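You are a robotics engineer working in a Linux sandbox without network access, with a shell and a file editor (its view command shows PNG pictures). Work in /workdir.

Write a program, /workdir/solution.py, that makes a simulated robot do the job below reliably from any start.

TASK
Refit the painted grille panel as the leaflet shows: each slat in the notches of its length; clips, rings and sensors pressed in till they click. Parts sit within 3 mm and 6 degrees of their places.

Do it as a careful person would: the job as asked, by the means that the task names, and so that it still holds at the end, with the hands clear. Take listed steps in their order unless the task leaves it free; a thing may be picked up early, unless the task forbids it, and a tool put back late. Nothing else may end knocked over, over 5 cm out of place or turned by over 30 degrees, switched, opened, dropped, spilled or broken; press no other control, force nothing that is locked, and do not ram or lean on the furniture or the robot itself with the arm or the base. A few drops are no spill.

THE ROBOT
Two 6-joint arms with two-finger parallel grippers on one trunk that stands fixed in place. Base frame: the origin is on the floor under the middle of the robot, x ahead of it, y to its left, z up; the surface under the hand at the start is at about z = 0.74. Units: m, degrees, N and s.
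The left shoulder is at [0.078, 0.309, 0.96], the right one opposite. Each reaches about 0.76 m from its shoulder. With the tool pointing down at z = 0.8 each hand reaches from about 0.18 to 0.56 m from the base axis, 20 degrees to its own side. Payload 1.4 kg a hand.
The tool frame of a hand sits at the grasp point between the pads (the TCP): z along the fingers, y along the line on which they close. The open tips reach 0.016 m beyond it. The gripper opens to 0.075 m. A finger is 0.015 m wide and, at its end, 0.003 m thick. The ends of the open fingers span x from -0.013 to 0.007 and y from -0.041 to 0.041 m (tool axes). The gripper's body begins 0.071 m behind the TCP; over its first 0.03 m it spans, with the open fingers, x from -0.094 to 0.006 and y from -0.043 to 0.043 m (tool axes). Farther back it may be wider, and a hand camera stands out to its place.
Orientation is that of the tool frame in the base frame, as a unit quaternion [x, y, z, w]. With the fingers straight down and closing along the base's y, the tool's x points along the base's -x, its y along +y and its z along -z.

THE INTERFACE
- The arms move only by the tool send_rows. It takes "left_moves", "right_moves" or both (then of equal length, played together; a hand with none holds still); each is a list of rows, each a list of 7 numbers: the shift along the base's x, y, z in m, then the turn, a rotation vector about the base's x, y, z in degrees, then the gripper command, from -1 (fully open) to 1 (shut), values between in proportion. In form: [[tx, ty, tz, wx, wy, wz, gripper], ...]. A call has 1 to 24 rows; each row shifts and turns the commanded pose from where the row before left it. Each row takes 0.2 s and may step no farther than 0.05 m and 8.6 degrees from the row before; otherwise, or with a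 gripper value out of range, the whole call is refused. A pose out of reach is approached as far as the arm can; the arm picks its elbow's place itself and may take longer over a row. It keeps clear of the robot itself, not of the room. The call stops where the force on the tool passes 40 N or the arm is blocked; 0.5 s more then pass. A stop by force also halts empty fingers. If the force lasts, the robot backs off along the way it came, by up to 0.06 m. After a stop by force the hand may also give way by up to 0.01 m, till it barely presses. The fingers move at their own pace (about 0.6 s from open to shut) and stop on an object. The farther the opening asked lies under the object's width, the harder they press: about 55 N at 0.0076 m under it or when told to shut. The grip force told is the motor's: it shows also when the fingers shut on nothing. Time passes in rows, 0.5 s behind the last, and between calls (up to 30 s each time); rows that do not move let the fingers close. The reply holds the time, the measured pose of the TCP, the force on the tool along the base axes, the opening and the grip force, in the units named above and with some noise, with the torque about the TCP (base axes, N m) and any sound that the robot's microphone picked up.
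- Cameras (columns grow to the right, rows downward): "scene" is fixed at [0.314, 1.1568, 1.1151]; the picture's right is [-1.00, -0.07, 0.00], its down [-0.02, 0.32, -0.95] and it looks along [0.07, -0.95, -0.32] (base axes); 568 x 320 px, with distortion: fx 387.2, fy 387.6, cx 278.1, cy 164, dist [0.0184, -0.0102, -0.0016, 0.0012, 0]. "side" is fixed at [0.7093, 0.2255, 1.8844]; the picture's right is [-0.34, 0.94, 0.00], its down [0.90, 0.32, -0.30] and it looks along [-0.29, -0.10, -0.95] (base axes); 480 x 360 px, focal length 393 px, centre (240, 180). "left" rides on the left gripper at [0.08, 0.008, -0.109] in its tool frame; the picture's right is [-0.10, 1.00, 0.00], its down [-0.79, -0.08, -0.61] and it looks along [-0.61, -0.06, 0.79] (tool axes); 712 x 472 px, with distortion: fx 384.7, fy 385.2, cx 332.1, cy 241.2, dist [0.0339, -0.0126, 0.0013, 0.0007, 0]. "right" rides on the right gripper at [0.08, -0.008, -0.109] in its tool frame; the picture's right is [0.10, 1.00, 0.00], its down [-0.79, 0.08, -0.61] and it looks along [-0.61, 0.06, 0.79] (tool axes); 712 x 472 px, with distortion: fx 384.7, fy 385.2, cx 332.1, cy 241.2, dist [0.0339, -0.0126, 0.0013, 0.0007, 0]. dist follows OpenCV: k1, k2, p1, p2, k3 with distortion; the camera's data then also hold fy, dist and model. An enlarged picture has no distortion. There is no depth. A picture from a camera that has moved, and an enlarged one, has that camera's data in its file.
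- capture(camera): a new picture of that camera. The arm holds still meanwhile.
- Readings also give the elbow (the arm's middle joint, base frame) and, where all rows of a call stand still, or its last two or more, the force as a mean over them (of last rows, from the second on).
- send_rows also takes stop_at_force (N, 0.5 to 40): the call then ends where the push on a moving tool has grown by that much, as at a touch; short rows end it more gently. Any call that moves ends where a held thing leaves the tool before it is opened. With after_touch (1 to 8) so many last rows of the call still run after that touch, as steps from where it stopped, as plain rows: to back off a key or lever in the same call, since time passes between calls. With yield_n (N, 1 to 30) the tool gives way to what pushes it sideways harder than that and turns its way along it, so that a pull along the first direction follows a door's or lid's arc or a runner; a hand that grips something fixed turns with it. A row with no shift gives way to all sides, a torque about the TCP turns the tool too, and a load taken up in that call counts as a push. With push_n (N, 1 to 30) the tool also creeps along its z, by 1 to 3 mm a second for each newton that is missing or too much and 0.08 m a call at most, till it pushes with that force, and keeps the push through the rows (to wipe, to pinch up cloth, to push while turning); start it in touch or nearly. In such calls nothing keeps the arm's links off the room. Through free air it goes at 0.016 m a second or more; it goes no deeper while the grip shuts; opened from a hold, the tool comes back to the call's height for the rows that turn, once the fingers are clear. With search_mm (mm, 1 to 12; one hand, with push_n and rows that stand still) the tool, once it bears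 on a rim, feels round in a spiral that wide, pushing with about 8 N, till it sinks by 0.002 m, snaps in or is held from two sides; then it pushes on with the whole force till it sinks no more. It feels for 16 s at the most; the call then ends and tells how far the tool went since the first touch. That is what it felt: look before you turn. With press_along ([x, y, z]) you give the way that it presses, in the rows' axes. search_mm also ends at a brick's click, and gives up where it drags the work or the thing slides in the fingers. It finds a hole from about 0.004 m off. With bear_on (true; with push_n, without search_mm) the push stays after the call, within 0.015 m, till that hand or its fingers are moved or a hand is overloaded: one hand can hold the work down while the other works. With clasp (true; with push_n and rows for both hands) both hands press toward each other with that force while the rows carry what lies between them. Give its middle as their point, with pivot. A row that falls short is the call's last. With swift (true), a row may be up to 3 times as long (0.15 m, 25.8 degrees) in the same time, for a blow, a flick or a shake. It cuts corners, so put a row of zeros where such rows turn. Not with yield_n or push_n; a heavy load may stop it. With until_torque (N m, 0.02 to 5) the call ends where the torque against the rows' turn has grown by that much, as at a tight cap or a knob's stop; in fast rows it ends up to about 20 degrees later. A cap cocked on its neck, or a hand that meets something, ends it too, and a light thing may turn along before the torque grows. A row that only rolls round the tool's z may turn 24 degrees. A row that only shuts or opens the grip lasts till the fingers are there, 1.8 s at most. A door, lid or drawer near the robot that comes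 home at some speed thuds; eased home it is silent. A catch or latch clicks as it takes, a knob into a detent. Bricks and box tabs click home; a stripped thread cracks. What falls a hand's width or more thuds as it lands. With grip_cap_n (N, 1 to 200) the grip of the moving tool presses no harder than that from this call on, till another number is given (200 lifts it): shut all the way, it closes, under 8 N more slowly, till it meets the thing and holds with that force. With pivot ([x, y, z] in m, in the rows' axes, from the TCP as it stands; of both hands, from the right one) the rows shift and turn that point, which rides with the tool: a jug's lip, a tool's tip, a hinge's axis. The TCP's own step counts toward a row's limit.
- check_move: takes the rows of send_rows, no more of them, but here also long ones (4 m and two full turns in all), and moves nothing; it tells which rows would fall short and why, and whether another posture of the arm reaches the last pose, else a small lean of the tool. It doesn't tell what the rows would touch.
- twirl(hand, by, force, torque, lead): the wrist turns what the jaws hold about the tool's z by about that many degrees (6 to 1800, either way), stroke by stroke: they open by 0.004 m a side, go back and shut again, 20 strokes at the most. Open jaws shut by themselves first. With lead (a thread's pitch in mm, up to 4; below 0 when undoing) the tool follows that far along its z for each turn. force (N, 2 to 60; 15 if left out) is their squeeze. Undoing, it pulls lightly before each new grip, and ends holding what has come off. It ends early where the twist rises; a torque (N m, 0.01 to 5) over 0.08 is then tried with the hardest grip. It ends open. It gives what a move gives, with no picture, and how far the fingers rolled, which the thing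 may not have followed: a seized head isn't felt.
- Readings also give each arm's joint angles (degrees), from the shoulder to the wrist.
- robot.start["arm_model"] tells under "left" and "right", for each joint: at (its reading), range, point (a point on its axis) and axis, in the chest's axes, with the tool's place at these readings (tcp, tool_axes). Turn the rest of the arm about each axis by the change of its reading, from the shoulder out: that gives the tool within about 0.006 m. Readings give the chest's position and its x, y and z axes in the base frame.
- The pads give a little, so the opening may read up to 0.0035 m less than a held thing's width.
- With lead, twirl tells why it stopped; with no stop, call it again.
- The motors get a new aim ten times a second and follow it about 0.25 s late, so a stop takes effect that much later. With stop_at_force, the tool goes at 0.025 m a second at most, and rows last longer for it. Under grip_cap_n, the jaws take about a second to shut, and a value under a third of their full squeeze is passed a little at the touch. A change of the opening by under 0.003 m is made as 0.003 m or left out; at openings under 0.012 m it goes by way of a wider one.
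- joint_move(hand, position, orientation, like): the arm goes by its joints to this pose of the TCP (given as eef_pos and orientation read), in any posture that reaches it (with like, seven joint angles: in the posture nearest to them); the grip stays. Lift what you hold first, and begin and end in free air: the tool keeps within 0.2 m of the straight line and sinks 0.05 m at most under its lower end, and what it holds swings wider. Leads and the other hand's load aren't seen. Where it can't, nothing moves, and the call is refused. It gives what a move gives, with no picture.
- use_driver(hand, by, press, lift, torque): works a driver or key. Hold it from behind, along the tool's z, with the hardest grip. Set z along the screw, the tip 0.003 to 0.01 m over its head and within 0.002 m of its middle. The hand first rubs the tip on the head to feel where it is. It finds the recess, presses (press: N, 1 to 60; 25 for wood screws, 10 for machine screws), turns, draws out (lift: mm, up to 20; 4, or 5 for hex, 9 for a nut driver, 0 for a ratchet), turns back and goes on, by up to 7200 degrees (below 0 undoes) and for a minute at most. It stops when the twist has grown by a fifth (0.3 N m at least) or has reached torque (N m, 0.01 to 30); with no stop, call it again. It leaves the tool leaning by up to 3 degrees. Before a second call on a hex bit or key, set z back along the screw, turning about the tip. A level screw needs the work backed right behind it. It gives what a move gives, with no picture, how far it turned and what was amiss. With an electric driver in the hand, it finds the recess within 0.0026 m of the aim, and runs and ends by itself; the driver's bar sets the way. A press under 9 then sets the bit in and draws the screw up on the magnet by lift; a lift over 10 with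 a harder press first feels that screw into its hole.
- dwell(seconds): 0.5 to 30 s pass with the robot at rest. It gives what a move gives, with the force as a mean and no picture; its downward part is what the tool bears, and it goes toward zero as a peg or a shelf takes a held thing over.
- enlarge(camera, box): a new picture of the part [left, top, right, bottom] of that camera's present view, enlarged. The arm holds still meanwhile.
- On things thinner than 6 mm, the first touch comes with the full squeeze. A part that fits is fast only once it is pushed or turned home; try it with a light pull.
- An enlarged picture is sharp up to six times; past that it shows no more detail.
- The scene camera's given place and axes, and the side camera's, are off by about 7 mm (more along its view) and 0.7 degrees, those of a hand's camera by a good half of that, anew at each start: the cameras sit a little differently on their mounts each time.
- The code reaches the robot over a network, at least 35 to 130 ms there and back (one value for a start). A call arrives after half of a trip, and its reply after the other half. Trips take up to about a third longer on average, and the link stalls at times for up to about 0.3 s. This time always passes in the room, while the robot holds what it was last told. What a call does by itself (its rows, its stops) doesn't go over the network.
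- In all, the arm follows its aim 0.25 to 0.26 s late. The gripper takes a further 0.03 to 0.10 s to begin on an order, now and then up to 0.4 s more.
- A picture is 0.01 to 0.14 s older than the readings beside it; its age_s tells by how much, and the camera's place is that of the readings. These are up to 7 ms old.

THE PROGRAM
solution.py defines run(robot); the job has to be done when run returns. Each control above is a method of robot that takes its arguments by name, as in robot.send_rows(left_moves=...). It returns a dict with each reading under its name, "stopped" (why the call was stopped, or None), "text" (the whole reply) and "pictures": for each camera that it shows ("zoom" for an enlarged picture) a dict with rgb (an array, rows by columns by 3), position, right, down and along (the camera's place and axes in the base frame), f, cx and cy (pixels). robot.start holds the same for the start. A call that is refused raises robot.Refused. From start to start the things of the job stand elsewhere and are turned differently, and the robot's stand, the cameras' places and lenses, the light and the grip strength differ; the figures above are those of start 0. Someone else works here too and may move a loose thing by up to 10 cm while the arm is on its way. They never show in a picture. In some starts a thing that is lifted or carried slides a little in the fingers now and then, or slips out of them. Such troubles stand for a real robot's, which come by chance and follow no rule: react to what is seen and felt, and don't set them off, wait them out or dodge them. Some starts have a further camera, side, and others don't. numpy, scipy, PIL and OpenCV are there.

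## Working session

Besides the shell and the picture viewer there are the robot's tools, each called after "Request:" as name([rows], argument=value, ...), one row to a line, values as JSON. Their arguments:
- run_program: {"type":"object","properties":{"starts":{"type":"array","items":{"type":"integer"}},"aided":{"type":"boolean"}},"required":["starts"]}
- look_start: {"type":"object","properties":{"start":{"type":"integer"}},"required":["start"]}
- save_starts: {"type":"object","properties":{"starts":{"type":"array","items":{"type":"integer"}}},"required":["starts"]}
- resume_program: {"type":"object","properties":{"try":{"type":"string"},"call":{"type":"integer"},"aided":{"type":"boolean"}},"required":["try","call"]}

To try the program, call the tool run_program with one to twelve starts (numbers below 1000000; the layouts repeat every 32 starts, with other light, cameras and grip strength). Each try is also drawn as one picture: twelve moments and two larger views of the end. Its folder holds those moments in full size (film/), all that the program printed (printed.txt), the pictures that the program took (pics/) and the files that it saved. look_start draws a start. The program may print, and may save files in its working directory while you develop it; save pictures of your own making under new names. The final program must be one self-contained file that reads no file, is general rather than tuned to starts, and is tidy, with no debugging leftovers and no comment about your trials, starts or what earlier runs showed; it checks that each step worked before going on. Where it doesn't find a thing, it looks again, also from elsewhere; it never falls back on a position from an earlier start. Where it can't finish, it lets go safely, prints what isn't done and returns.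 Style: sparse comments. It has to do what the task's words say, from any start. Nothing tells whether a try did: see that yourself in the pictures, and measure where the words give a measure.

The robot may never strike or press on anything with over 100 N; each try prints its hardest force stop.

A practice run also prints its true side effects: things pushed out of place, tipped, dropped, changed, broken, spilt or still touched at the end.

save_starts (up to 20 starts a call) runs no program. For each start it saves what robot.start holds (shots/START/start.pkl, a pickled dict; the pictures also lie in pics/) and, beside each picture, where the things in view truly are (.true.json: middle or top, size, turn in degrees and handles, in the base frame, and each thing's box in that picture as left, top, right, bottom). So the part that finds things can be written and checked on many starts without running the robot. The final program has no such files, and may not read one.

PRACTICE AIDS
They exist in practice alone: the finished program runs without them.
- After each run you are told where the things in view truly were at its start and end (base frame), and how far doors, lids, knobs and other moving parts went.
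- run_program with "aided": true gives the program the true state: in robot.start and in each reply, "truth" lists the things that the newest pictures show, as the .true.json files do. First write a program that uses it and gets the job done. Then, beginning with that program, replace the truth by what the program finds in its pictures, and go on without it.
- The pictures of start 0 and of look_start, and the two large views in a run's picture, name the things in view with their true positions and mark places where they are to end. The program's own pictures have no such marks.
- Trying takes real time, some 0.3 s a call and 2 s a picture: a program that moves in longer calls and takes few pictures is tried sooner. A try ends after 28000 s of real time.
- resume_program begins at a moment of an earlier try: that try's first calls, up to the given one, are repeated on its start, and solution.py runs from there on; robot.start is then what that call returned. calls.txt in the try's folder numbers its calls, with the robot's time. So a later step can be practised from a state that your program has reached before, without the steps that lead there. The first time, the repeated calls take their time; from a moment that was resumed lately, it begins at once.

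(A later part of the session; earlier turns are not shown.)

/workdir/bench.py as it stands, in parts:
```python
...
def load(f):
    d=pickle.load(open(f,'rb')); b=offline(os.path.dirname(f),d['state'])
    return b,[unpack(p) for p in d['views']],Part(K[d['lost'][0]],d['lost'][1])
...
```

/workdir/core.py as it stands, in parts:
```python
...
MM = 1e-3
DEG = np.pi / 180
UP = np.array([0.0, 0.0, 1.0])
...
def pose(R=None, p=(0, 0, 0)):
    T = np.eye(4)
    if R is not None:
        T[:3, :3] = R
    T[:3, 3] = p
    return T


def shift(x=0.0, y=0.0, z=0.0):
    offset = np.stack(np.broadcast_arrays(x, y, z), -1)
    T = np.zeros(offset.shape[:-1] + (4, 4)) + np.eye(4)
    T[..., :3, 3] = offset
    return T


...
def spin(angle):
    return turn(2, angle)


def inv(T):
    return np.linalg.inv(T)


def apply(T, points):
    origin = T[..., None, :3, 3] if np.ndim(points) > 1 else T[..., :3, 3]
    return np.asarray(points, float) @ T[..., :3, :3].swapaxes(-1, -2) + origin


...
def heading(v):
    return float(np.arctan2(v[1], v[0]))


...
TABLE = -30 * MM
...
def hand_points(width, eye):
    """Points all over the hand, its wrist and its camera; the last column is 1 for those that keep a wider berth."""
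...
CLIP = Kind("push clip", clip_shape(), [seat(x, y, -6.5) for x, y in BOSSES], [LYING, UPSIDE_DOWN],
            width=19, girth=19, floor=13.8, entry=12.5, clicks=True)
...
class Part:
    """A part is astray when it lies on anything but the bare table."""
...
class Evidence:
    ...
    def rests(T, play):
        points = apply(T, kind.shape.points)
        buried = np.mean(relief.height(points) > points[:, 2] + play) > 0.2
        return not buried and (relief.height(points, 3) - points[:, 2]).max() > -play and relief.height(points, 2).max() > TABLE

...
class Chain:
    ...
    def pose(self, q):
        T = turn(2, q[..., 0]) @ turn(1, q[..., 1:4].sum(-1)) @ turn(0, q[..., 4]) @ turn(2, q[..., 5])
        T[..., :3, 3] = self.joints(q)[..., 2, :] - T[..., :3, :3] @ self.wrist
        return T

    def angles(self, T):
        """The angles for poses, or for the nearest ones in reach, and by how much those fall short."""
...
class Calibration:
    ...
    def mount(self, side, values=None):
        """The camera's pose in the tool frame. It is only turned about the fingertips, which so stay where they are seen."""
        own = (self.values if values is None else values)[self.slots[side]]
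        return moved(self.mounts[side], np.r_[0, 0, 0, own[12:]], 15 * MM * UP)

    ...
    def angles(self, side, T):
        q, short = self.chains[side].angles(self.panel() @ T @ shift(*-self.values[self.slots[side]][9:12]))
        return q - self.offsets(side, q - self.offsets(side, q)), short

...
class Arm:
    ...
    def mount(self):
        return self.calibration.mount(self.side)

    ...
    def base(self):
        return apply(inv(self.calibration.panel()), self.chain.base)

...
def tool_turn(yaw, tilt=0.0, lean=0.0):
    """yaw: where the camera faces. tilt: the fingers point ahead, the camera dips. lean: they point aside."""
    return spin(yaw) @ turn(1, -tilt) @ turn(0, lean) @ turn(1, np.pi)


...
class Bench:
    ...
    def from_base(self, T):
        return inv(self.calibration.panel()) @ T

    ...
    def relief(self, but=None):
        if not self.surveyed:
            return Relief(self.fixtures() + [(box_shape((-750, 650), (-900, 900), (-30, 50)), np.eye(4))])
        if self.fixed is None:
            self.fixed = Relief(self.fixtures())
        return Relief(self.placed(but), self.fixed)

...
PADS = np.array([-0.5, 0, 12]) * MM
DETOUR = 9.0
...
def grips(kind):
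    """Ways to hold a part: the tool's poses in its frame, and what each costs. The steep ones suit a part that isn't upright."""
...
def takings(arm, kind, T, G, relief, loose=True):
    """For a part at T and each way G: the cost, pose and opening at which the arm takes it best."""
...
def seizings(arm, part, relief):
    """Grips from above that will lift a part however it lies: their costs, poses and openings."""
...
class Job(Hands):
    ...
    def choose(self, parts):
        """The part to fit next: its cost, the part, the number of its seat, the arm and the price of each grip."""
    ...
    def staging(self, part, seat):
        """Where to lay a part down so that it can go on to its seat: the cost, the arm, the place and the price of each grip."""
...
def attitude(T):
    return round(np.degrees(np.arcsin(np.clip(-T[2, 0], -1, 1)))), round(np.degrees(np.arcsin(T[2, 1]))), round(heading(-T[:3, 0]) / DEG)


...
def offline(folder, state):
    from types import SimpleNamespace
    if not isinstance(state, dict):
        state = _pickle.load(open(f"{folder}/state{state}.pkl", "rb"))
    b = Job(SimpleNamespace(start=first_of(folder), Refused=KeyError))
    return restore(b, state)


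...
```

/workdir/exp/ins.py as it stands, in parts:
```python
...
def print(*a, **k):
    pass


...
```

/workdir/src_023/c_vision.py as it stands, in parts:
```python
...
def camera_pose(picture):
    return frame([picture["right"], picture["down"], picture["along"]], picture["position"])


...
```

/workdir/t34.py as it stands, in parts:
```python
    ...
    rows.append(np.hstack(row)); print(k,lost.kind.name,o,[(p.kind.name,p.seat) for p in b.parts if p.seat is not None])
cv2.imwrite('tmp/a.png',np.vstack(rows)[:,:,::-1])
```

```bash
cd /workdir && grep -n "capture" runs/023_start19/calls.txt | sed -n 100,112p; ls runs/023_start19/pics | sed -n 300,310p; cat harness.py | head -120
```

```text
387:387 743.2 s capture
389:389 746.4 s capture
391:391 751.4 s capture
393:393 756.5 s capture
395:395 758.5 s capture
397:397 760.2 s capture
399:399 764.5 s capture
401:401 767.8 s capture
403:403 770.0 s capture
405:405 772.8 s capture
407:407 776.3 s capture
409:409 780.0 s capture
412:412 786.5 s capture
534_right.png
538_left.json
538_left.png
540_left.json
540_left.png
542_left.json
542_left.png
544_left.json
544_left.png
546_left.json
546_left.png


# ---------------------------------------------------------------- dev harness
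import pickle as _pickle, time as _time, traceback as _tb, os as _os
_LOG = None
_REC = None


def note(*a):
    if _LOG is not None:
        with np.printoptions(suppress=True, linewidth=200):
            __import__("builtins").print("[%d %.0fs]" % (_REC.n, _REC.t), *a, file=_LOG, flush=True)


def keep(name, thing):
    if _LOG is not None:
        _pickle.dump(thing, open(name + ".pkl", "wb"))


class Recorder:
    def __init__(self, robot, n=0, first=None):
        self.robot, self.start, self.Refused, self.n, self.t = robot, first or robot.start, robot.Refused, n, 0
        self.file = open("calls.pkl", "wb")
        self.truth = {}
        self.last = robot.start
        _pickle.dump(("start", {}, self.start), self.file)

    def __getattr__(self, name):
        def call(**k):
            r = getattr(self.robot, name)(**k)
            self.n += 1
            self.t = r.get("time", self.t)
            self.last = r
            s = dict(r)
            s["pictures"] = {c: {a: b for a, b in p.items() if a != "rgb"} for c, p in r.get("pictures", {}).items()}
            _pickle.dump((name, k, s), self.file)
            self.file.flush()
            return r
        return call


def begin(robot, n=0, first=None):
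    global _LOG, _REC
    _LOG = open("log.txt", "w")
    _REC = Recorder(robot, n, first)
    return _REC


UNITS = np.array([MM] * 3 + [DEG] * 3)


def attitude(T):
    return round(np.degrees(np.arcsin(np.clip(-T[2, 0], -1, 1)))), round(np.degrees(np.arcsin(T[2, 1]))), round(heading(-T[:3, 0]) / DEG)


def pack(view):
    return dict(rgb=view.rgb, f=view.f[0], fy=view.f[1], cx=view.centre[0] + .5, cy=view.centre[1] + .5, dist=view.dist, T=view.T, rider=view.riders[0][1],
                width=2 * np.abs(view.riders[0][0].corners[0][:, 1]).min(), grey=view.grey, located=view.located)


def unpack(p):
    view = View(p, p["T"], [(hand_shape(p.get("width", 0.0)), p["rider"])], p.get("grey", 150.0))
    view.located = p.get("located", False)
    return view


def state_of(b):
    return dict(cal={k: getattr(b.calibration, k) for k in ("mounts", "views", "values", "spread")},
                parts=[(p.kind.name, p.T, p.score, p.seat, p.astray) for p in b.parts], parked=b.parked, leaflet=b.leaflet, greys=b.greys,
                blocks=[shape.corners[0] / MM for shape, _ in b.blocks], n=_REC.n, extra={k: getattr(b, k) for k in ("table",) if hasattr(b, k)},
                arms=[dict(opening=a.opening, error=a.error, hold=a.hold, origin=a.origin, read=a.read, width=a.width, load=None if a.load is None else b.parts.index(a.load)) for a in b.arms])


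def save_state(b):
    keep("state%d" % _REC.n, state_of(b))


def restore(b, state):
    for k, v in state["cal"].items():
        setattr(b.calibration, k, v)
    kinds = {k.name: k for k in KINDS}
    for name, T, score, seat, *more in state["parts"]:
        b.parts.append(Part(kinds[name], T, score, *more))
        b.parts[-1].seat = seat
    for corners in state["blocks"]:
        s = Shape()
        s.solid(corners)
        b.blocks.append((s.done(), np.eye(4)))
    b.parked, b.leaflet, b.greys, b.surveyed = state["parked"], state["leaflet"], state["greys"], True
    b.__dict__.update(state["extra"])
    if state["n"] < 130 and not any(p.seat is not None for p in b.parts):
        b.table = ConvexHull(np.vstack([p.corners[:, :2] for p in b.parts if p.score > 0.7] + [PANEL.hull[:, :2]])).equations
    for a, d in zip(b.arms, state["arms"]):
        a.opening, a.error, a.hold, a.load = d["opening"], d["error"], d["hold"], None if d["load"] is None else b.parts[d["load"]]
        if "read" in d:
            a.origin, a.read, a.width = d["origin"], d["read"], d["width"]
            a.q = a.chain.angles(a.read)[0]
    return b


def first_of(folder):
    return _pickle.load(open(folder + "/calls.pkl", "rb"))[2]


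def offline(folder, state):
    from types import SimpleNamespace
    if not isinstance(state, dict):
        state = _pickle.load(open(f"{folder}/state{state}.pkl", "rb"))
    b = Job(SimpleNamespace(start=first_of(folder), Refused=KeyError))
    return restore(b, state)


def load_state(cls, robot, folder, n):
    state = _pickle.load(open(f"{folder}/state{n}.pkl", "rb"))
    first = first_of(folder)
    robot = begin(robot, state["n"], first)
    b = cls(robot)
    restore(b, state)
    b.arms[0].take(robot.dwell(seconds=0.5))
    b.arms[1].take(robot.last)
```

```bash
cd /workdir && sed -n 175,356p src/b_shapes.py; cat > proj.py <<'EOF'
"""proj.py run x y z [n] [cam] [from to]: crops of the nearest hand-camera pictures round a base point."""
import sys,glob,json,numpy as np,cv2
run=sys.argv[1]; p=np.array(list(map(float,sys.argv[2:5]))); n=int(sys.argv[5]) if len(sys.argv)>5 else 8
lo,hi=(int(sys.argv[6]),int(sys.argv[7])) if len(sys.argv)>7 else (0,99999)
rows=[]
for f in sorted(glob.glob(f'runs/{run}/pics/*.json')):
    if 'true' in f: continue
    d=json.load(open(f)); name=f.split('/')[-1][:-5]
    if not lo<=int(name.split('_')[0])<=hi: continue
    if 'position' not in d: continue
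    r=p-d['position']; z=r@d['along']
    if z<0.03: continue
    u=d['cx']+d['f']*(r@d['right'])/z; v=d['cy']+d['f']*(r@d['down'])/z
    if 30<u<680 and 20<v<400: rows.append((z,name,u,v,f))
rows=sorted(rows)[:n]
tiles=[]
for z,name,u,v,f in sorted(rows,key=lambda r:int(r[1].split('_')[0])):
    im=cv2.imread(f[:-5]+'.png'); h=int(min(200,0.06*385/z))
    im=cv2.copyMakeBorder(im,h,h,h,h,cv2.BORDER_CONSTANT)
    t=cv2.resize(im[int(v):int(v)+2*h,int(u):int(u)+2*h],(320,320),interpolation=cv2.INTER_CUBIC)
    cv2.putText(t,f'{name} {z:.2f}',(4,16),0,0.55,(0,255,255),1); tiles.append(t)
while len(tiles)%4: tiles.append(np.zeros((320,320,3),np.uint8))
cv2.imwrite('tmp/a.png',np.vstack([np.hstack(tiles[i:i+4]) for i in range(0,len(tiles),4)]))
EOF
python3 proj.py 023_start19 0.412 -0.11 0.756 8
```

```text
                         ((18.5, 26.1), (13, 31)), ((13, 31), (4, 34))], [DARK] * 4 + [CHROME] * 2,
                        [(19, 0), (20.4, 1.6), (24, 16), (24, 24.6), (22.4, 26.1), (18.5, 26.1)], [(20.4, 1.6, 16), (24, 16, 24.6)])


def sensor_shape():
    return turned_shape([((7, 0), (7.5, 1)), ((7.5, 1), (7.5, 16)), ((11, 16), (11, 25)), ((11, 25), (9.7, 26))], [DARK] * 2 + [WHITE] * 2,
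                        [(7, 0), (7.5, 1), (11, 16), (11, 25)], [(7.5, 1, 16), (11, 16, 25)])


def ring_shape():
    s = Shape()
    for k in range(12):
        for section in (((25.7, 0), (29, 0), (29, 10), (25.7, 10)), ((20.5, 10), (29, 10), (29, 11), (27.3, 14), (20.5, 14))):
            s.solid([(r * np.cos(a), r * np.sin(a), z) for r, z in section for a in (k * np.pi / 6, (k + 1) * np.pi / 6)], CHROME)
    for r, z in ((29, 0), (29, 10.6), (27.3, 14), (19.8, 14), (19.8, 10), (24.8, 0)):
        s.circle(r, z, 36)
    s.flanks(29, 0, 10.6, 2.5)
    return s.done()


def box_shape(x, y, z):
    s = Shape()
    s.solid(list(itertools.product(x, y, z)))
    return s.done()


def leaflet_shape():
    s = Shape()
    lean = np.array([np.sin(35 * DEG), 0, np.cos(35 * DEG)])
    corners = [up * lean + (0, y, 2) for up, y in ((0, -212), (0, 212), (298, 212), (298, -212))]
    s.solid(corners + [(x, y, 0) for x in (0, 171) for y in (-215, 215)])
    for k in range(4):
        s.line(corners[k - 1], corners[k], 14)
    return s.done()


def stand_shape():
    """The beam that carries the arms, and their upper links, in the base frame."""
    s = Shape()
    s.prism([(x, y) for x in (-120, 163) for y in (-435, 435)], 800, 863, DARK)
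    for y in (-300, 300):
        s.drum(80, 863, 80, 1100, DARK, (60, y))
    return s.done()


# A finger in its tool frame, from the tip up: z, x of its back edge, thickness. Its front edge is at x = 6.3.
FINGER = ((16, -7.3, 2.9), (-11.9, -30, 7.7), (-34.7, -52, 17.2), (-48, -76, 28), (-52, -94, 30), (-71, -94, 30))


def hand_shape(width):
    s = Shape()
    for side in (1, -1):
        def at(x, y, z):
            return x, side * (y + width / MM / 2), z

        for pair in zip(FINGER, FINGER[1:]):
            s.solid([at(x, y, min(z, 15.3)) for z, back, thick in pair for x in (6.3, back) for y in (0, thick)], DARK)
        s.line(at(6.3, 2.86, 15.3), at(6.3, 7.65, -11.9), 2.5, margin=3)
        s.line(at(6.3, 7.65, -11.9), at(6.3, 14.3, -27.9), 2.5, margin=2)
        for y in (1.0, 1.45, 1.9):
            s.line(at(6.3, y - 0.2, 15.3), at(6.3, y + 0.2, 15.3), 1, margin=0)
        s.line(at(4.5, 0, 15.3), at(-7.3, 0, 15.3), 2.2, margin=1.5)
        s.line(at(-7.3, 0, 15.3), at(-35.6, 0.92, -19.7), 3, margin=4)
    s.prism([(x, y) for x in (-94, 9) for y in (-47, 47)], -88, -59, DARK)
    return s.done()


def hand_points(width, eye):
    """Points all over the hand, its wrist and its camera; the last column is 1 for those that keep a wider berth."""
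    levels, backs, thicks = np.array(FINGER)[::-1].T
    points = []
    for z in (16, 12, 8, 3, -3, -11, -22, -34, -43, -52):
        back, thick = np.interp(z, levels, backs), np.interp(z, levels, thicks)
        for x in np.linspace(back, 6.3, int((6.3 - back) / (6 if z > 0 else 14)) + 2):
            points += [(x, side * (y + width / MM / 2), z, z < -20) for side in (1, -1) for y in (0, thick)]
    points += [(x, y, -59, 1) for x in np.linspace(-94, 9, 7) for y in np.linspace(-47, 47, 7)]
    points += [(x, y, -88, 1) for x in (-94, -44, 9) for y in (-47, 0, 47)]
    points += [(36 * np.cos(a) - 44, 36 * np.sin(a), z, 1) for a in np.arange(8) * np.pi / 4 for z in (-115, -150, -190)]
    x, y, z = eye / MM + (7.5, 0, -9.5)
    points += [(x + a, y + b, z + c, 1) for a, c in ((16, -2), (2, 16), (-16, 2), (-2, -16)) for b in (12, 0, -12)]
    points += [(a, y, z + 4, 1) for a in (10, 25, 40, 55)]
    return np.array(points, float) * (MM, MM, MM, 1)


class Scene:
    """Placed shapes, for rays and distances."""

    def __init__(self, placed):
        planes = []
        for shape, T in placed:
            normals = shape.planes[..., :3] @ T[:3, :3].T
            planes.append(np.dstack([normals, shape.planes[..., 3] - normals @ T[:3, 3]]))
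        self.planes = np.concatenate(planes)
        self.middles = np.vstack([apply(T, shape.middles) for shape, T in placed])
        self.radii = np.concatenate([shape.radii for shape, _ in placed])
        self.tones = np.concatenate([shape.tones for shape, _ in placed])
        self.owners = np.concatenate([np.full(len(shape.radii), k) for k, (shape, _) in enumerate(placed)])

    def cast(self, eye, rays, grow=0.0):
        """Depth, tone and owner of what each unit ray meets first. A solid round the eye doesn't count."""
        grow = np.broadcast_to(grow, self.radii.shape)
        offset = self.middles - eye
        along = rays @ offset.T
        ray, solid = np.nonzero((offset ** 2).sum(1) - along ** 2 < (self.radii + 2 * np.abs(grow)) ** 2)
        room = grow[:, None] - self.planes[..., :3] @ eye - self.planes[..., 3]
        slope = np.einsum("pfk,pk->pf", self.planes[solid, :, :3], rays[ray])
        t = room[solid] / np.where(np.abs(slope) < 1e-12, 1e-12, slope)
        enter = np.where(slope < 0, t, -1).max(1)
        hit = (enter < np.where(slope >= 0, t, 9).min(1)) & (enter > 0.03)
        depths = np.full(along.shape, np.inf)
        depths[ray[hit], solid[hit]] = enter[hit]
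        first = depths.argmin(1)
        depth = depths.min(1)
        met = np.isfinite(depth)
        return depth, np.where(met, self.tones[first], PLAIN), np.where(met, self.owners[first], -1)


class Kind:
    """A kind of part. It is taken across width, about the height girth, with the pads above floor, at one of slides along its x.
    It meets the rim of its seat at entry over the seated height, and goes in slanted by so many degrees.
    Lengths are in mm. The first of its rests is the usual one."""

    def __init__(self, name, shape, seats, rests, width, girth, floor, entry, slides=(0,), slant=0, clicks=False):
        self.name, self.shape, self.seats, self.slant, self.clicks = name, shape, seats, slant, clicks
        self.width, self.girth, self.floor, self.entry, self.slides = (np.array(length) * MM for length in (width, girth, floor, entry, slides))
        self.round = len(slides) == 1
        self.ends = shape.middle + np.outer((0.5, -0.5), np.ptp(shape.hull, axis=0) * np.eye(3)[2 if self.round else 0])
        self.rests = [self.grounded(T) for T in rests]

    def grounded(self, T):
        """T shifted so that the part stands on the origin."""
        middle = apply(T, self.shape.middle)
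        return shift(-middle[0], -middle[1], -apply(T, self.shape.hull)[:, 2].min()) @ T

    def apart(self, A, B):
        """How far the ends of a part at A are from those of one at B, whichever way round."""
        here, there = apply(A, self.ends), apply(B, self.ends)
        return min(np.linalg.norm(here - ends, axis=1).max() for ends in (there, there[::-1]))


def seat(x, y, z, angle=0.0):
    return shift(x * MM, y * MM, z * MM) @ spin(angle)


PANEL, LEAFLET, STAND = panel_shape(), leaflet_shape(), stand_shape()
UPRIGHT, UPSIDE_DOWN, ON_SIDE, LYING, PROPPED = np.eye(4), turn(0, np.pi), turn(0, np.pi / 2), turn(1, np.pi / 2), turn(1, 77 * DEG)
SLATS = [Kind(name + " slat", slat_shape(110 + x / 4), [seat(x, 0, -NOTCH_DEPTH, np.pi / 2)], [UPRIGHT, ON_SIDE],
              width=10, girth=11, floor=7, entry=NOTCH_DEPTH, slides=np.array([48, 60, 72]) + x / 4, slant=4.5)
         for name, x in zip(("shortest", "short", "long", "longest"), NOTCH_X)]
TRIM = Kind("side trim", trim_shape(), [seat(0, 110 * side, 0, side * np.arctan(0.25)) for side in (1, -1)],
            [UPRIGHT, UPSIDE_DOWN], width=17.5, girth=8, floor=8.5, entry=BOSS_HEIGHT, slides=(27, 14, 0), slant=9)
CLIP = Kind("push clip", clip_shape(), [seat(x, y, -6.5) for x, y in BOSSES], [LYING, UPSIDE_DOWN],
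            width=19, girth=19, floor=13.8, entry=12.5, clicks=True)
FOG = Kind("fog light", fog_shape(), [seat(x, y, -16) for x, y in FOG_HOLES], [UPRIGHT, PROPPED, UPSIDE_DOWN],
           width=48, girth=21, floor=17.5, entry=16)
RING = Kind("fog light ring", ring_shape(), [seat(x, y, 0) for x, y in FOG_HOLES], [UPRIGHT, UPSIDE_DOWN],
            width=58, girth=6.5, floor=2.5, entry=10, clicks=True)
SENSOR = Kind("parking sensor", sensor_shape(), [seat(x, y, -16) for x, y in SENSOR_HOLES], [UPRIGHT, PROPPED, UPSIDE_DOWN],
              width=22, girth=21, floor=17.5, entry=16, clicks=True)
FAMILIES = [SLATS, [TRIM], [CLIP], [FOG], [RING], [SENSOR]]
KINDS = [kind for family in FAMILIES for kind in family]


class Part:
    """A part is astray when it lies on anything but the bare table."""

    def __init__(self, kind, T, score=1.0, astray=False):
        self.kind, self.T, self.score, self.astray = kind, T, score, astray
        self.sight, self.edges = 0.0, 0.0
        self.seat, self.lifted = None, False

    @property
    def shape(self):
        return self.kind.shape

    @property
    def middle(self):
        return apply(self.T, self.shape.middle)

    @property
    def corners(self):
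        return apply(self.T, self.shape.hull)
```

View /workdir/tmp/a.png

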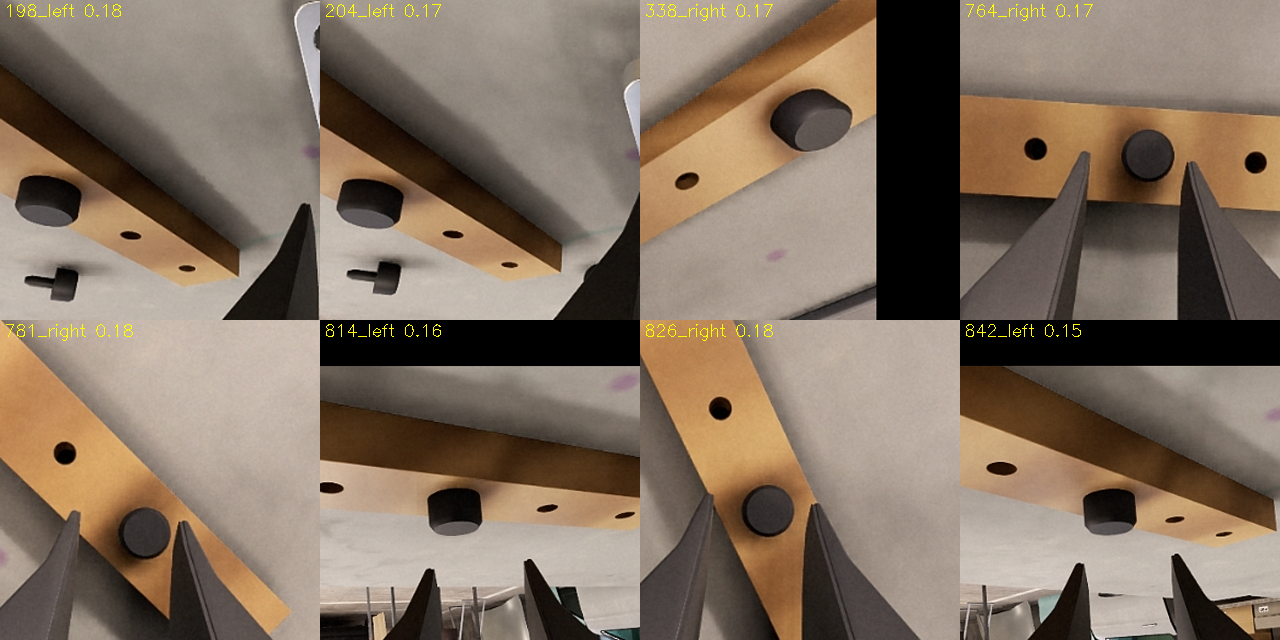

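```bash
cd /workdir && python3 proj.py 023_start20 0.70 -0.283 0.75 12 && cp tmp/a.png tmp/b.png && python3 proj.py 023_start17 0.77 0.495 0.755 4 && cp tmp/a.png tmp/c1.png && python3 proj.py 023_start26 0.773 0.487 0.75 4 && python3 -c "
import cv2,numpy as np
cv2.imwrite('tmp/c.png',np.vstack([cv2.imread('tmp/c1.png'),cv2.imread('tmp/a.png')]))"
cat > tmp/reach.py <<'EOF'
import sys; sys.path.insert(0,'/workdir')
from core import *
b=offline('runs/022_start165',50)
arm=b.arms[0]; ch=arm.chain
print(ch.base,ch.offset,ch.links,ch.wrist,(ch.limits/DEG).round())
for tilt in range(30,95,5):
    out=[]
    for el in (13,8,4.2):
        best=0
        for r in np.arange(0.55,0.85,0.001):
            T=shift(*ch.base[:2],0)@shift(r,0,0.757)@tool_turn(0,tilt*DEG)@shift(*-PADS)
            q,short=ch.angles(T)
            if short<=0 and q[2]>=el*DEG: best=r; qq=q
        out.append(round(best,3))
    pts=hand_points(0.04,arm.mount[:3,3])
    T=shift(0,0,0.757)@tool_turn(0,tilt*DEG)@shift(*-PADS)
    z=apply(T,pts[:,:3])[:,2]
    T2=shift(0,0,0.757)@tool_turn(0,tilt*DEG)@spin(np.pi)@shift(*-PADS)
    z2=apply(T2,pts[:,:3])[:,2]
    best2=0
    for r in np.arange(0.55,0.85,0.001):
        T=shift(*ch.base[:2],0)@shift(r,0,0.757)@tool_turn(0,tilt*DEG)@spin(np.pi)@shift(*-PADS)
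        q,short=ch.angles(T)
        if short<=0 and q[2]>=13*DEG: best2=r
    print(tilt,out,(qq/DEG).round(),'lowest',round((z.min()-0.74)/MM,1),'flipped',round(best2,3),round((z2.min()-0.74)/MM,1))
EOF
python3 tmp/reach.py
```

```text
[0.06016    0.29978799 0.9601    ] 0.01999049774267766 [0.26397176 0.25224752 0.07394517] [-4.40145288e-02 -3.69219998e-05 -1.66293249e-01] [[-173.  148.]
 [ -88.  118.]
 [ -12.  161.]
 [ -74.  102.]
 [ -88.   88.]
 [-118.  118.]]
30 [np.float64(0.619), np.float64(0.622), np.float64(0.622)] [-0. 82.  8. 60. -0. -0.] lowest 10.1 flipped 0.696 10.1
35 [np.float64(0.641), np.float64(0.643), np.float64(0.644)] [-0. 84.  5. 56. -0. -0.] lowest 9.8 flipped 0.712 9.8
40 [np.float64(0.661), np.float64(0.663), np.float64(0.664)] [-0. 85.  6. 49. -0. -0.] lowest 9.6 flipped 0.726 5.9
45 [np.float64(0.68), np.float64(0.682), np.float64(0.683)] [-0. 86.  6. 42. -0. -0.] lowest 9.4 flipped 0.739 -3.9
50 [np.float64(0.698), np.float64(0.7), np.float64(0.701)] [-0. 89.  5. 37. -0. -0.] lowest 9.2 flipped 0.748 -13.5
55 [np.float64(0.714), np.float64(0.716), np.float64(0.717)] [-0. 90.  4. 30. -0. -0.] lowest 5.4 flipped 0.755 -22.9
60 [np.float64(0.728), np.float64(0.73), np.float64(0.731)] [-0. 92.  5. 23. -0. -0.] lowest -9.9 flipped 0.76 -32.0
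65 [np.float64(0.739), np.float64(0.741), np.float64(0.742)] [-0. 92.  8. 15. -0. -0.] lowest -25.0 flipped 0.761 -40.7
70 [np.float64(0.749), np.float64(0.751), np.float64(0.752)] [-0. 95.  6.  8. -0. -0.] lowest -39.8 flipped 0.759 -49.0
75 [np.float64(0.756), np.float64(0.758), np.float64(0.759)] [-0. 98.  6.  1. -0. -0.] lowest -54.1 flipped 0.755 -56.7
80 [np.float64(0.76), np.float64(0.762), np.float64(0.763)] [ -0. 100.   6.  -6.  -0.  -0.] lowest -67.9 flipped 0.747 -64.0
85 [np.float64(0.761), np.float64(0.763), np.float64(0.764)] [ -0. 102.   7. -14.  -0.  -0.] lowest -81.1 flipped 0.736 -70.6
90 [np.float64(0.759), np.float64(0.761), np.float64(0.762)] [ -0. 104.   7. -22.  -0.   0.] lowest -93.5 flipped 0.721 -76.5
```

View /workdir/tmp/b.png

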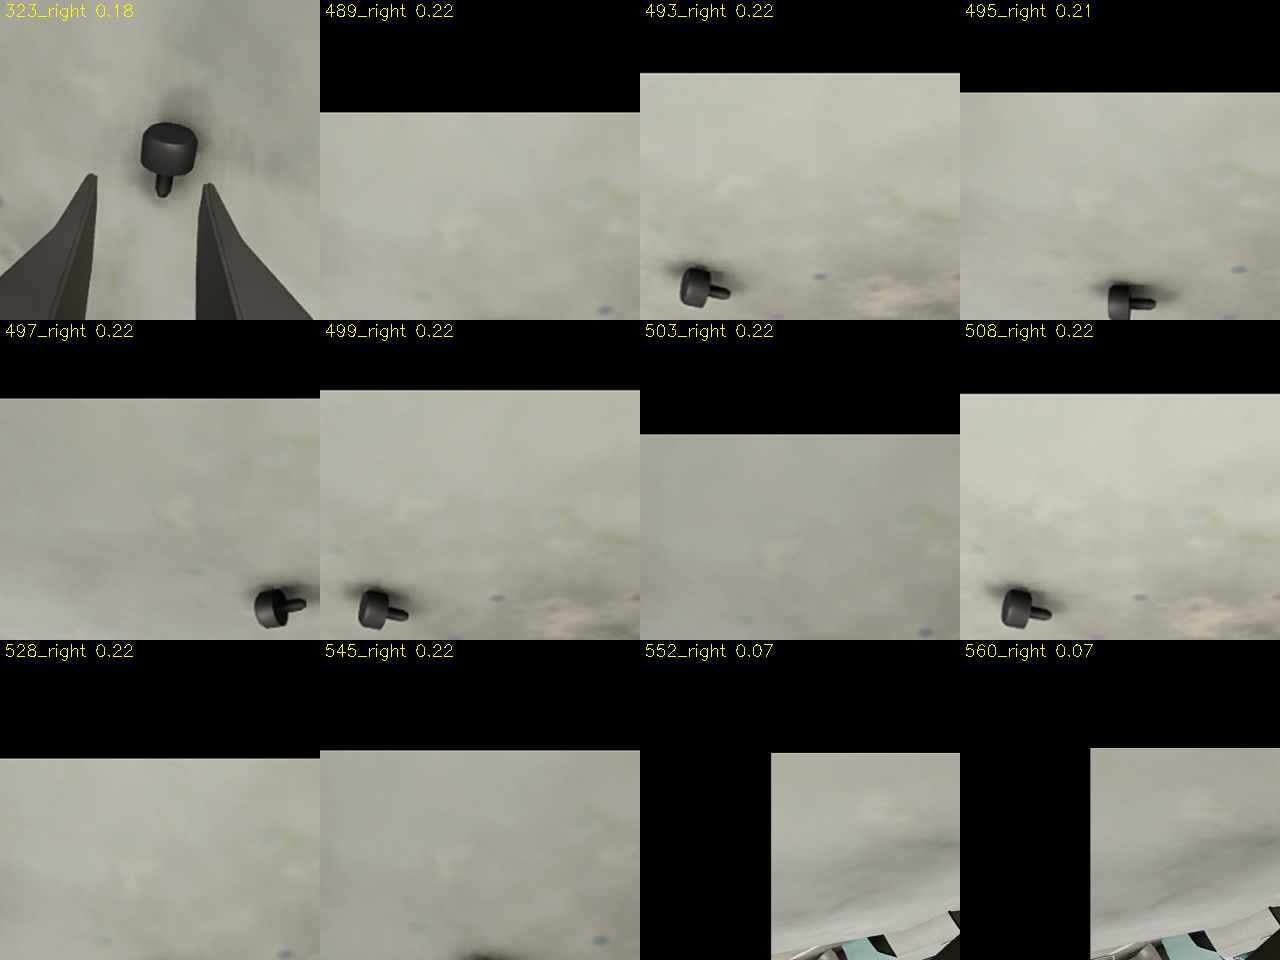

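View /workdir/tmp/c.png

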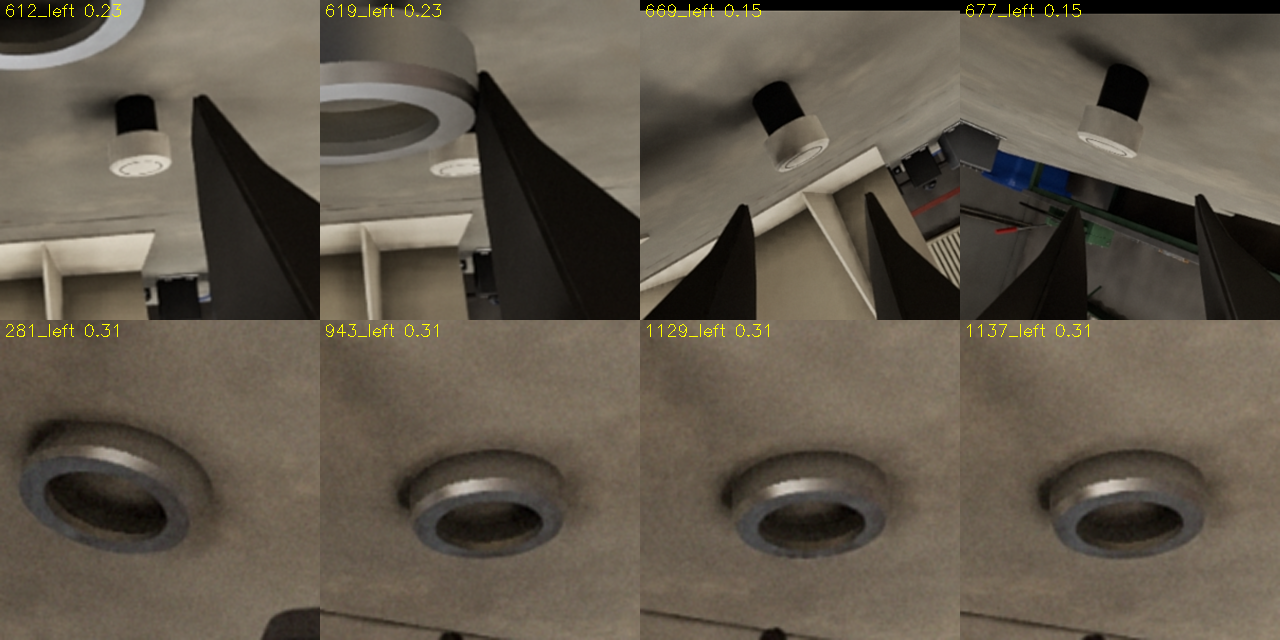

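```bash
cd /workdir && sed -n 316,345p runs/023_start20/calls.txt | tr '\n' ';'; ls runs/023_start20/pics | grep png | tr '\n' ' ' | cut -c1500-3800; cat > seq.py <<'EOF'
"""seq.py run from to [cols] [width]: the pictures of a try, small."""
import sys,glob,json,numpy as np,cv2
run,lo,hi=sys.argv[1],int(sys.argv[2]),int(sys.argv[3]); cols=int(sys.argv[4]) if len(sys.argv)>4 else 4; w=int(sys.argv[5]) if len(sys.argv)>5 else 400
tiles=[]
for f in sorted(glob.glob(f'runs/{run}/pics/*.png'),key=lambda f:int(f.split('/')[-1].split('_')[0])):
    name=f.split('/')[-1][:-4]
    if lo<=int(name.split('_')[0])<=hi:
        d=json.load(open(f[:-4]+'.json'))
        t=cv2.resize(cv2.imread(f),(w,w*472//712),interpolation=cv2.INTER_AREA)
        cv2.putText(t,f"{name} {np.round(d['position'],3)}",(4,16),0,0.45,(0,255,255),1); tiles.append(t)
while len(tiles)%cols: tiles.append(np.zeros_like(tiles[0]))
cv2.imwrite('tmp/a.png',np.vstack([np.hstack(tiles[i:i+cols]) for i in range(0,len(tiles),cols)]))
EOF
python3 seq.py 023_start20 318 345
```

```text
316 594.3 s send_rows;317 595.9 s send_rows;318 596.0 s capture;319 599.3 s send_rows;320 599.3 s capture;321 608.2 s send_rows;322 608.3 s capture;323 609.2 s send_rows;324 610.0 s send_rows;325 611.4 s send_rows;326 612.4 s send_rows;327 613.5 s send_rows;328 613.6 s capture;329 619.1 s send_rows;330 624.6 s send_rows;331 626.0 s send_rows;332 626.0 s capture;333 627.0 s send_rows;334 627.8 s send_rows;335 628.5 s send_rows;336 629.3 s send_rows;337 631.5 s send_rows;338 632.2 s send_rows;339 633.0 s send_rows;340 633.8 s send_rows;341 634.6 s send_rows;342 635.4 s send_rows;343 636.1 s send_rows;344 638.3 s send_rows;345 640.5 s send_rows;ng 503_right.png 506_right.png 508_right.png 510_right.png 520_right.png 522_right.png 524_right.png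 526_right.png 528_right.png 531_right.png 533_right.png 535_right.png 537_right.png 539_right.png 541_right.png 543_right.png 545_right.png 547_right.png 549_right.png 552_right.png 554_right.png 556_right.png 558_right.png 560_right.png 571_right.png 573_right.png 575_right.png 
```

View /workdir/tmp/a.png

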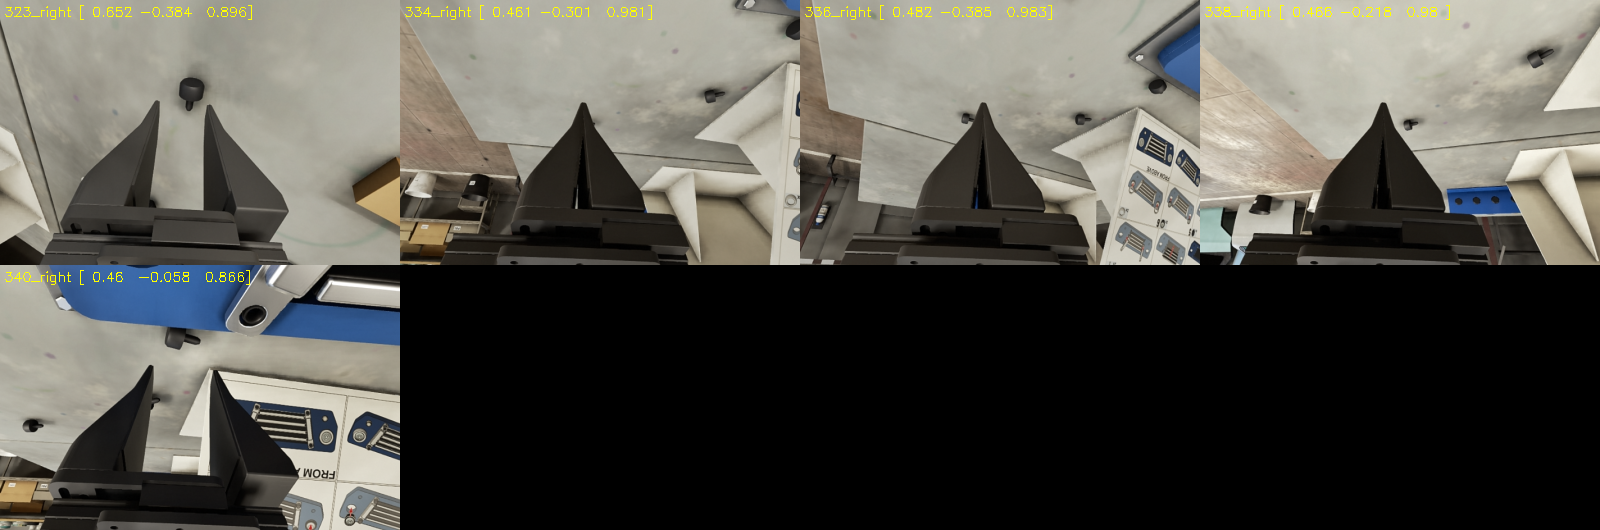

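```bash
cd /workdir && sed -n 120,220p harness.py; cat exp/job.py; cat ed.py; cat lg.sh; cat mkres.py; cat src/a_geom.py | sed -n 20,108p
```

```text
    b.arms[1].take(robot.last)
    return b


def tell(b, part):
    truth = _REC.last.get("truth")
    if truth:
        things = truth["things"] if isinstance(truth, dict) else truth
        here = apply(b.calibration.panel(), part.middle)
        same = [t for t in things if t["name"] == part.kind.name]
        if same:
            t = min(same, key=lambda t: norm(np.array(t["centre"]) - here))
            axis = (b.calibration.panel() @ part.T)[:3]
            note("    truth-est", ((np.array(t["centre"]) - here) / MM).round(1), "z", t["centre"][2], "tilt", t["tilt"], "est", round(angle_between(axis[:, 2], UP) / DEG, 1),
                 "yaw", "" if part.kind.round else round(wrap(t["yaw"] - heading(axis[:, 0]) / DEG + 90 * (part.kind is TRIM), 180), 1))
START = int(_os.getcwd().split("start")[-1]) if "start" in _os.getcwd() else 0


class Dropper(Job):
    """Dev only: lets parts fall on their way, to practise finding them again."""
    rng = np.random.default_rng(START)
    drops = {}

    def present(self, arm, place, posed, dip=0):
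        part = arm.load
        family = part.kind.width
        far = norm(part.T[:3, 3] - place[:3, 3]) > 0.06
        if far and self.drops.get(family, 0) < 1 and self.rng.random() < 1.2 / self.lacking([f for f in FAMILIES if part.kind in f][0]) and any(place is s for s in part.kind.seats):
            self.drops[family] = self.drops.get(family, 0) + 1
            cost, poses = puttings(arm, part.kind, raised(place, 2.5 * MM), inv(arm.hold)[None], self.relief(part), span(dip, 3))
            steps = arm.steps(route(arm, posed(poses[0] @ arm.hold) @ inv(arm.hold), self.outline_of(arm), self.relief(part)))
            k = int(self.rng.uniform(0.25, 1.0) * len(steps))
            rows = [[*map(float, s[:3]), *map(float, s[3:] / DEG), 1.0 if i < k - 1 else 1 - 2 * min(part.kind.width + 0.008, OPEN) / OPEN] for i, s in enumerate(steps[:k + 1])]
            for batch in batches(rows, 24):
                arm.take(self.robot.send_rows(**{arm.side + "_moves": batch}))
            part.T, arm.load, arm.error = arm.tool @ arm.hold, None, np.zeros(6)
            arm.grip(part.kind.width + 0.008)
            note("DROPPED", part.kind.name, k, len(steps), (part.middle / MM).round())
            raise Gone(part, "was dropped on purpose")
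        return super().present(arm, place, posed, dip)


def run(robot):
    import resource
    robot = begin(robot)
    job = (Dropper if START >= 3200 else Job)(robot)
    try:
        job.survey()
        save_state(job)
        for family in FAMILIES:
            try:
                job.fit_family(family)
            except Trouble as trouble:
                note("FAILED", trouble)
                print("FAILED", trouble)
                job.leave()
    except Exception:
        note(_tb.format_exc())
        print("EXC")
    job.leave()
    note("cpu", _time.process_time(), "rss", resource.getrusage(resource.RUSAGE_SELF).ru_maxrss // 1024)
def sub(f,a,b,n=1):
    f='/workdir/'+(f if '.' in f else 'src/'+f+'.py')
    s=open(f).read(); assert a in s,(f,a); open(f,'w').write(s.replace(a,b) if n==0 else s.replace(a,b,n))
def func(f,name,new):
    """Replace a function or method by name."""
    import re
    f='/workdir/'+(f if '.' in f else 'src/'+f+'.py')
    s=open(f).read(); m=re.search(r'^( *)def '+name+r'\(',s,re.M); assert m,(f,name)
    ind=len(m[1]); e=re.search(r'\n+(?= {0,%d}[^ \n])'%ind,s[m.end():])
    end=m.end()+e.start() if e else len(s.rstrip('\n'))
    open(f,'w').write(s[:m.start()]+new.strip('\n')+s[end:])
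#!/bin/bash
# lg.sh run from to [pattern to drop]
awk -v a=$2 -v b=$3 '{ if (match($0,/^\[[0-9]+/)) n=substr($0,2,RLENGTH-1)+0; if (n>=a && n<=b) print }' runs/$1/log.txt | grep -v -E "${4:-travel|locate|paint}" | sed -E 's/np.float64//g; s/array//g; s/ +/ /g; s/\[ /[/g; s/ \]/]/g; s/\. /.0 /g' | cut -c1-${W:-200}
"""mkres.py run state family tries [lost x y]: builds a resume experiment."""
import sys,os
run,n,fam,tries=sys.argv[1:5]
lost=f"Part(family[0], shift({sys.argv[5]} * MM, {sys.argv[6]} * MM, 0.03))" if len(sys.argv)>5 else "None"
open('/workdir/exp/res.py','w').write(f'''
def run(robot):
    job = load_state(Job, robot, "/workdir/runs/{run}", {n})
    family, lost = FAMILIES[{fam}], None
    lost = {lost}
    job.fallen, missing = True, lost is not None
    try:
        for k in range({tries}):
            try:
                for arm in job.arms:
                    if arm.load is not None:
                        job.put_back(arm)
                if missing or not job.loose(family):
                    job.find_again(family, lost or Part(family[0], np.eye(4)))
                    missing = False
                job.fit_one(family)
            except Trouble as t:
                note("TROUBLE", t)
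                print(t)
                if isinstance(t, Gone):
                    tell(job, t.part)
                    job.parts.remove(t.part)
                    lost, missing = t.part, True
            save_state(job)
            if not job.lacking(family):
                break
    except Exception:
        note(_tb.format_exc())
        print("EXC")
    job.leave()
''')
os.system('python3 /workdir/build.py /workdir/exp/res.py')
# ---------------------------------------------------------------- poses

def unit(v):
    v = np.asarray(v, float)
    return v / np.maximum(np.linalg.norm(v, axis=-1, keepdims=True), 1e-12)


def norm(v):
    return float(np.linalg.norm(v))


def rot(vector):
    return cv2.Rodrigues(np.array(vector, float))[0]


def rotvec(R):
    return Rotation.from_matrix(R).as_rotvec()


def pose(R=None, p=(0, 0, 0)):
    T = np.eye(4)
    if R is not None:
        T[:3, :3] = R
    T[:3, 3] = p
    return T


def shift(x=0.0, y=0.0, z=0.0):
    offset = np.stack(np.broadcast_arrays(x, y, z), -1)
    T = np.zeros(offset.shape[:-1] + (4, 4)) + np.eye(4)
    T[..., :3, 3] = offset
    return T


def raised(T, height):
    return shift(0, 0, height) @ T


def frame(axes, origin):
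    u, _, vt = np.linalg.svd(np.array(axes, float).T)
    return pose(u @ vt, origin)


def turn(axis, angle):
    """Turns about x, y or z (0, 1, 2), for one angle or many."""
    T = np.zeros(np.shape(angle) + (4, 4)) + np.eye(4)
    i, j = (axis + 1) % 3, (axis + 2) % 3
    T[..., i, i] = T[..., j, j] = np.cos(angle)
    T[..., j, i], T[..., i, j] = np.sin(angle), -np.sin(angle)
    return T


def spin(angle):
    return turn(2, angle)


def inv(T):
    return np.linalg.inv(T)


def apply(T, points):
    origin = T[..., None, :3, 3] if np.ndim(points) > 1 else T[..., :3, 3]
    return np.asarray(points, float) @ T[..., :3, :3].swapaxes(-1, -2) + origin


def nudge(T, step):
    """T shifted by step[:3] and turned about its own origin by step[3:], both in the outer axes."""
    return pose(rot(step[3:]) @ T[:3, :3], T[:3, 3] + step[:3])


def gap(A, B):
    """The step that nudges A onto B."""
    return np.concatenate([B[..., :3, 3] - A[..., :3, 3], rotvec(B[..., :3, :3] @ A[..., :3, :3].swapaxes(-1, -2))], -1)


def heading(v):
    return float(np.arctan2(v[1], v[0]))


def wrap(angle, period=2 * np.pi):
    return (angle + period / 2) % period - period / 2


def angle_between(a, b):
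    return float(np.arccos(np.clip(unit(a) @ unit(b), -1, 1)))


def turn_onto(a, b):
    return rot(unit(np.cross(a, b)) * angle_between(a, b))
```

```bash
cd /workdir && cat > tmp/t20.py <<'EOF'
import sys; sys.path.insert(0,'/workdir')
from core import *
b=offline('runs/022_start165',50)
b.parts=[]; b.blocks=[]; b.fixed=None
arm=b.arms[1]
for x in (0.62,0.66,0.69,0.71):
  for yaw in (100,130,160,190,280,10):
    T=b.from_base(shift(x,-0.283,0))@spin(yaw*DEG); T[2,3]=TABLE; T=pose(spin(heading(T[:3,0]))[:3,:3],T[:3,3])@CLIP.rests[0]
    p=Part(CLIP,T); b.parts=[p]
    G,own=grips(CLIP)
    c,poses,op=takings(arm,CLIP,T,G,b.relief()); c=c+own
    k=c.argmin()
    loc=apply(inv(poses[k]),apply(T,CLIP.girth*UP))/MM
    try:
        cost,part,seat,a,prices=b.choose([p]); det=b.staging(p,seat) if cost>DETOUR else (np.nan,)
        pr=prices if not det[0]<cost else det[3]
        k2=(c+pr).argmin(); loc2=apply(inv(poses[k2]),apply(T,CLIP.girth*UP))/MM
    except Exception as e: print(e)
    cs,ps,os_=seizings(arm,p,b.relief()); j=cs.argmin()
    print(x,yaw,'take',round(c[k],1),attitude(poses[k]),'| job',round(cost,1),round(det[0],1),attitude(poses[k2]),loc2.round(1),'| seize',round(cs[j],1),attitude(ps[j]),(apply(inv(ps[j]),apply(T,CLIP.girth*UP))/MM).round(1))
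EOF
python3 tmp/t20.py
```

```text
0.62 100 take 2.1 (0, -8, 98) | job 8.5 nan (39, 8, -88) [-0.8 -0.4 15.8] | seize 1.5 (30, 0, -60) [ 0.9  0.1 11. ]
0.62 130 take 4.5 (36, 0, -52) | job 4.6 nan (39, 0, -52) [-2.3  0.  13.9] | seize 0.7 (27, 0, -50) [ 0.9  0.  10.9]
0.62 160 take 3.1 (18, 0, -22) | job 4.6 nan (39, 0, -22) [-2.3 -0.  13.9] | seize 0.8 (21, 0, -30) [ 0.7 -0.  10.7]
0.62 190 take 3.0 (18, 0, 8) | job 4.6 nan (39, 0, 8) [-2.3 -0.  13.9] | seize 0.8 (21, 0, 0) [ 0.7 -0.  10.7]
0.62 280 take 3.8 (18, 8, -84) | job inf 6.5 (18, 8, -84) [-0.1 -0.2 13.2] | seize 1.5 (30, 0, -60) [ 0.9 -0.1 11. ]
0.62 10 take 0.8 (30, 0, 8) | job inf 3.5 (30, 0, 8) [-0.5  0.  12. ] | seize 0.9 (21, 0, 0) [ 0.7  0.  10.7]
0.66 100 take 8.0 (0, -24, 98) | job inf 10.8 (0, -24, 98) [-0.5  1.6 15.7] | seize 2.2 (39, 0, -50) [ 0.8  0.5 11.4]
0.66 130 take 4.6 (42, 0, -52) | job 4.6 nan (42, 0, -52) [-2.1  0.  14. ] | seize 1.2 (39, 0, -50) [ 0.8  0.  11.4]
0.66 160 take 4.5 (36, 0, -22) | job 4.6 nan (39, 0, -22) [-2.3 -0.  13.9] | seize 1.2 (30, 0, -30) [ 0.9 -0.  11. ]
0.66 190 take 4.5 (36, 0, 8) | job 4.6 nan (39, 0, 8) [-2.3 -0.  13.9] | seize 1.1 (27, 0, 0) [ 0.9 -0.  10.9]
0.66 280 take 7.1 (17, 16, -87) | job inf 9.9 (17, 16, -87) [ 0.6 -1.  15.3] | seize 2.3 (42, 0, -50) [ 0.7 -0.5 11.6]
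0.66 10 take 0.8 (30, 0, 8) | job inf 3.6 (30, 0, 8) [-0.5  0.  12. ] | seize 1.2 (30, 0, 0) [ 0.9  0.  11. ]
0.69 100 take 8.4 (0, -24, 98) | job inf 11.1 (0, -24, 98) [-0.5  1.6 15.7] | seize 3.0 (51, 0, -50) [ 0.3  0.5 12.3]
0.69 130 take 4.9 (51, 0, -52) | job 4.9 nan (51, 0, -52) [-1.3  0.  14.1] | seize 1.9 (39, 0, -30) [ 0.8  0.1 11.4]
0.69 160 take 4.5 (36, 0, -22) | job 4.6 nan (39, 0, -22) [-2.3  0.  13.9] | seize 1.5 (36, 0, -10) [ 0.9  0.  11.3]
0.69 190 take 4.5 (36, 0, 8) | job 4.6 nan (39, 0, 8) [-2.3 -0.  13.9] | seize 1.4 (36, 0, 0) [ 0.9 -0.  11.3]
0.69 280 take 11.1 (0, -24, 98) | job inf 13.8 (0, -24, 98) [-0.5  1.6 15.7] | seize 3.0 (51, 0, -50) [ 0.3 -0.5 12.3]
0.69 10 take 1.3 (39, 0, 8) | job inf 4.0 (39, 0, 8) [-0.3  0.  12.2] | seize 1.5 (39, 0, 0) [ 0.8  0.  11.4]
0.71 100 take inf (30, 32, -103) | job inf inf (30, 32, -103) [ 1.7 -4.7 19.6] | seize 3.5 (51, 0, -40) [ 0.3  1.9 12.3]
0.71 130 take 8.5 (50, 8, -62) | job 8.5 nan (50, 8, -62) [ 0.6 -0.4 15.7] | seize 2.2 (45, 0, -30) [ 0.6  0.1 11.8]
0.71 160 take 4.6 (42, 0, -22) | job 4.6 nan (42, 0, -22) [-2.1 -0.  14. ] | seize 1.8 (39, 0, -10) [ 0.8  0.  11.4]
0.71 190 take 4.6 (39, 0, 8) | job 4.6 nan (39, 0, 8) [-2.3 -0.  13.9] | seize 1.6 (39, 0, 0) [ 0.8 -0.  11.4]
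0.71 280 take inf (30, 32, 77) | job inf inf (30, 32, 77) [ 1.7 -4.7 19.6] | seize 3.6 (51, 0, -40) [ 0.3 -1.9 12.3]
0.71 10 take 1.7 (45, 0, 8) | job inf 4.5 (45, 0, 8) [-0.1  0.  12.4] | seize 1.7 (42, 0, 0) [ 0.7  0.  11.6]
```

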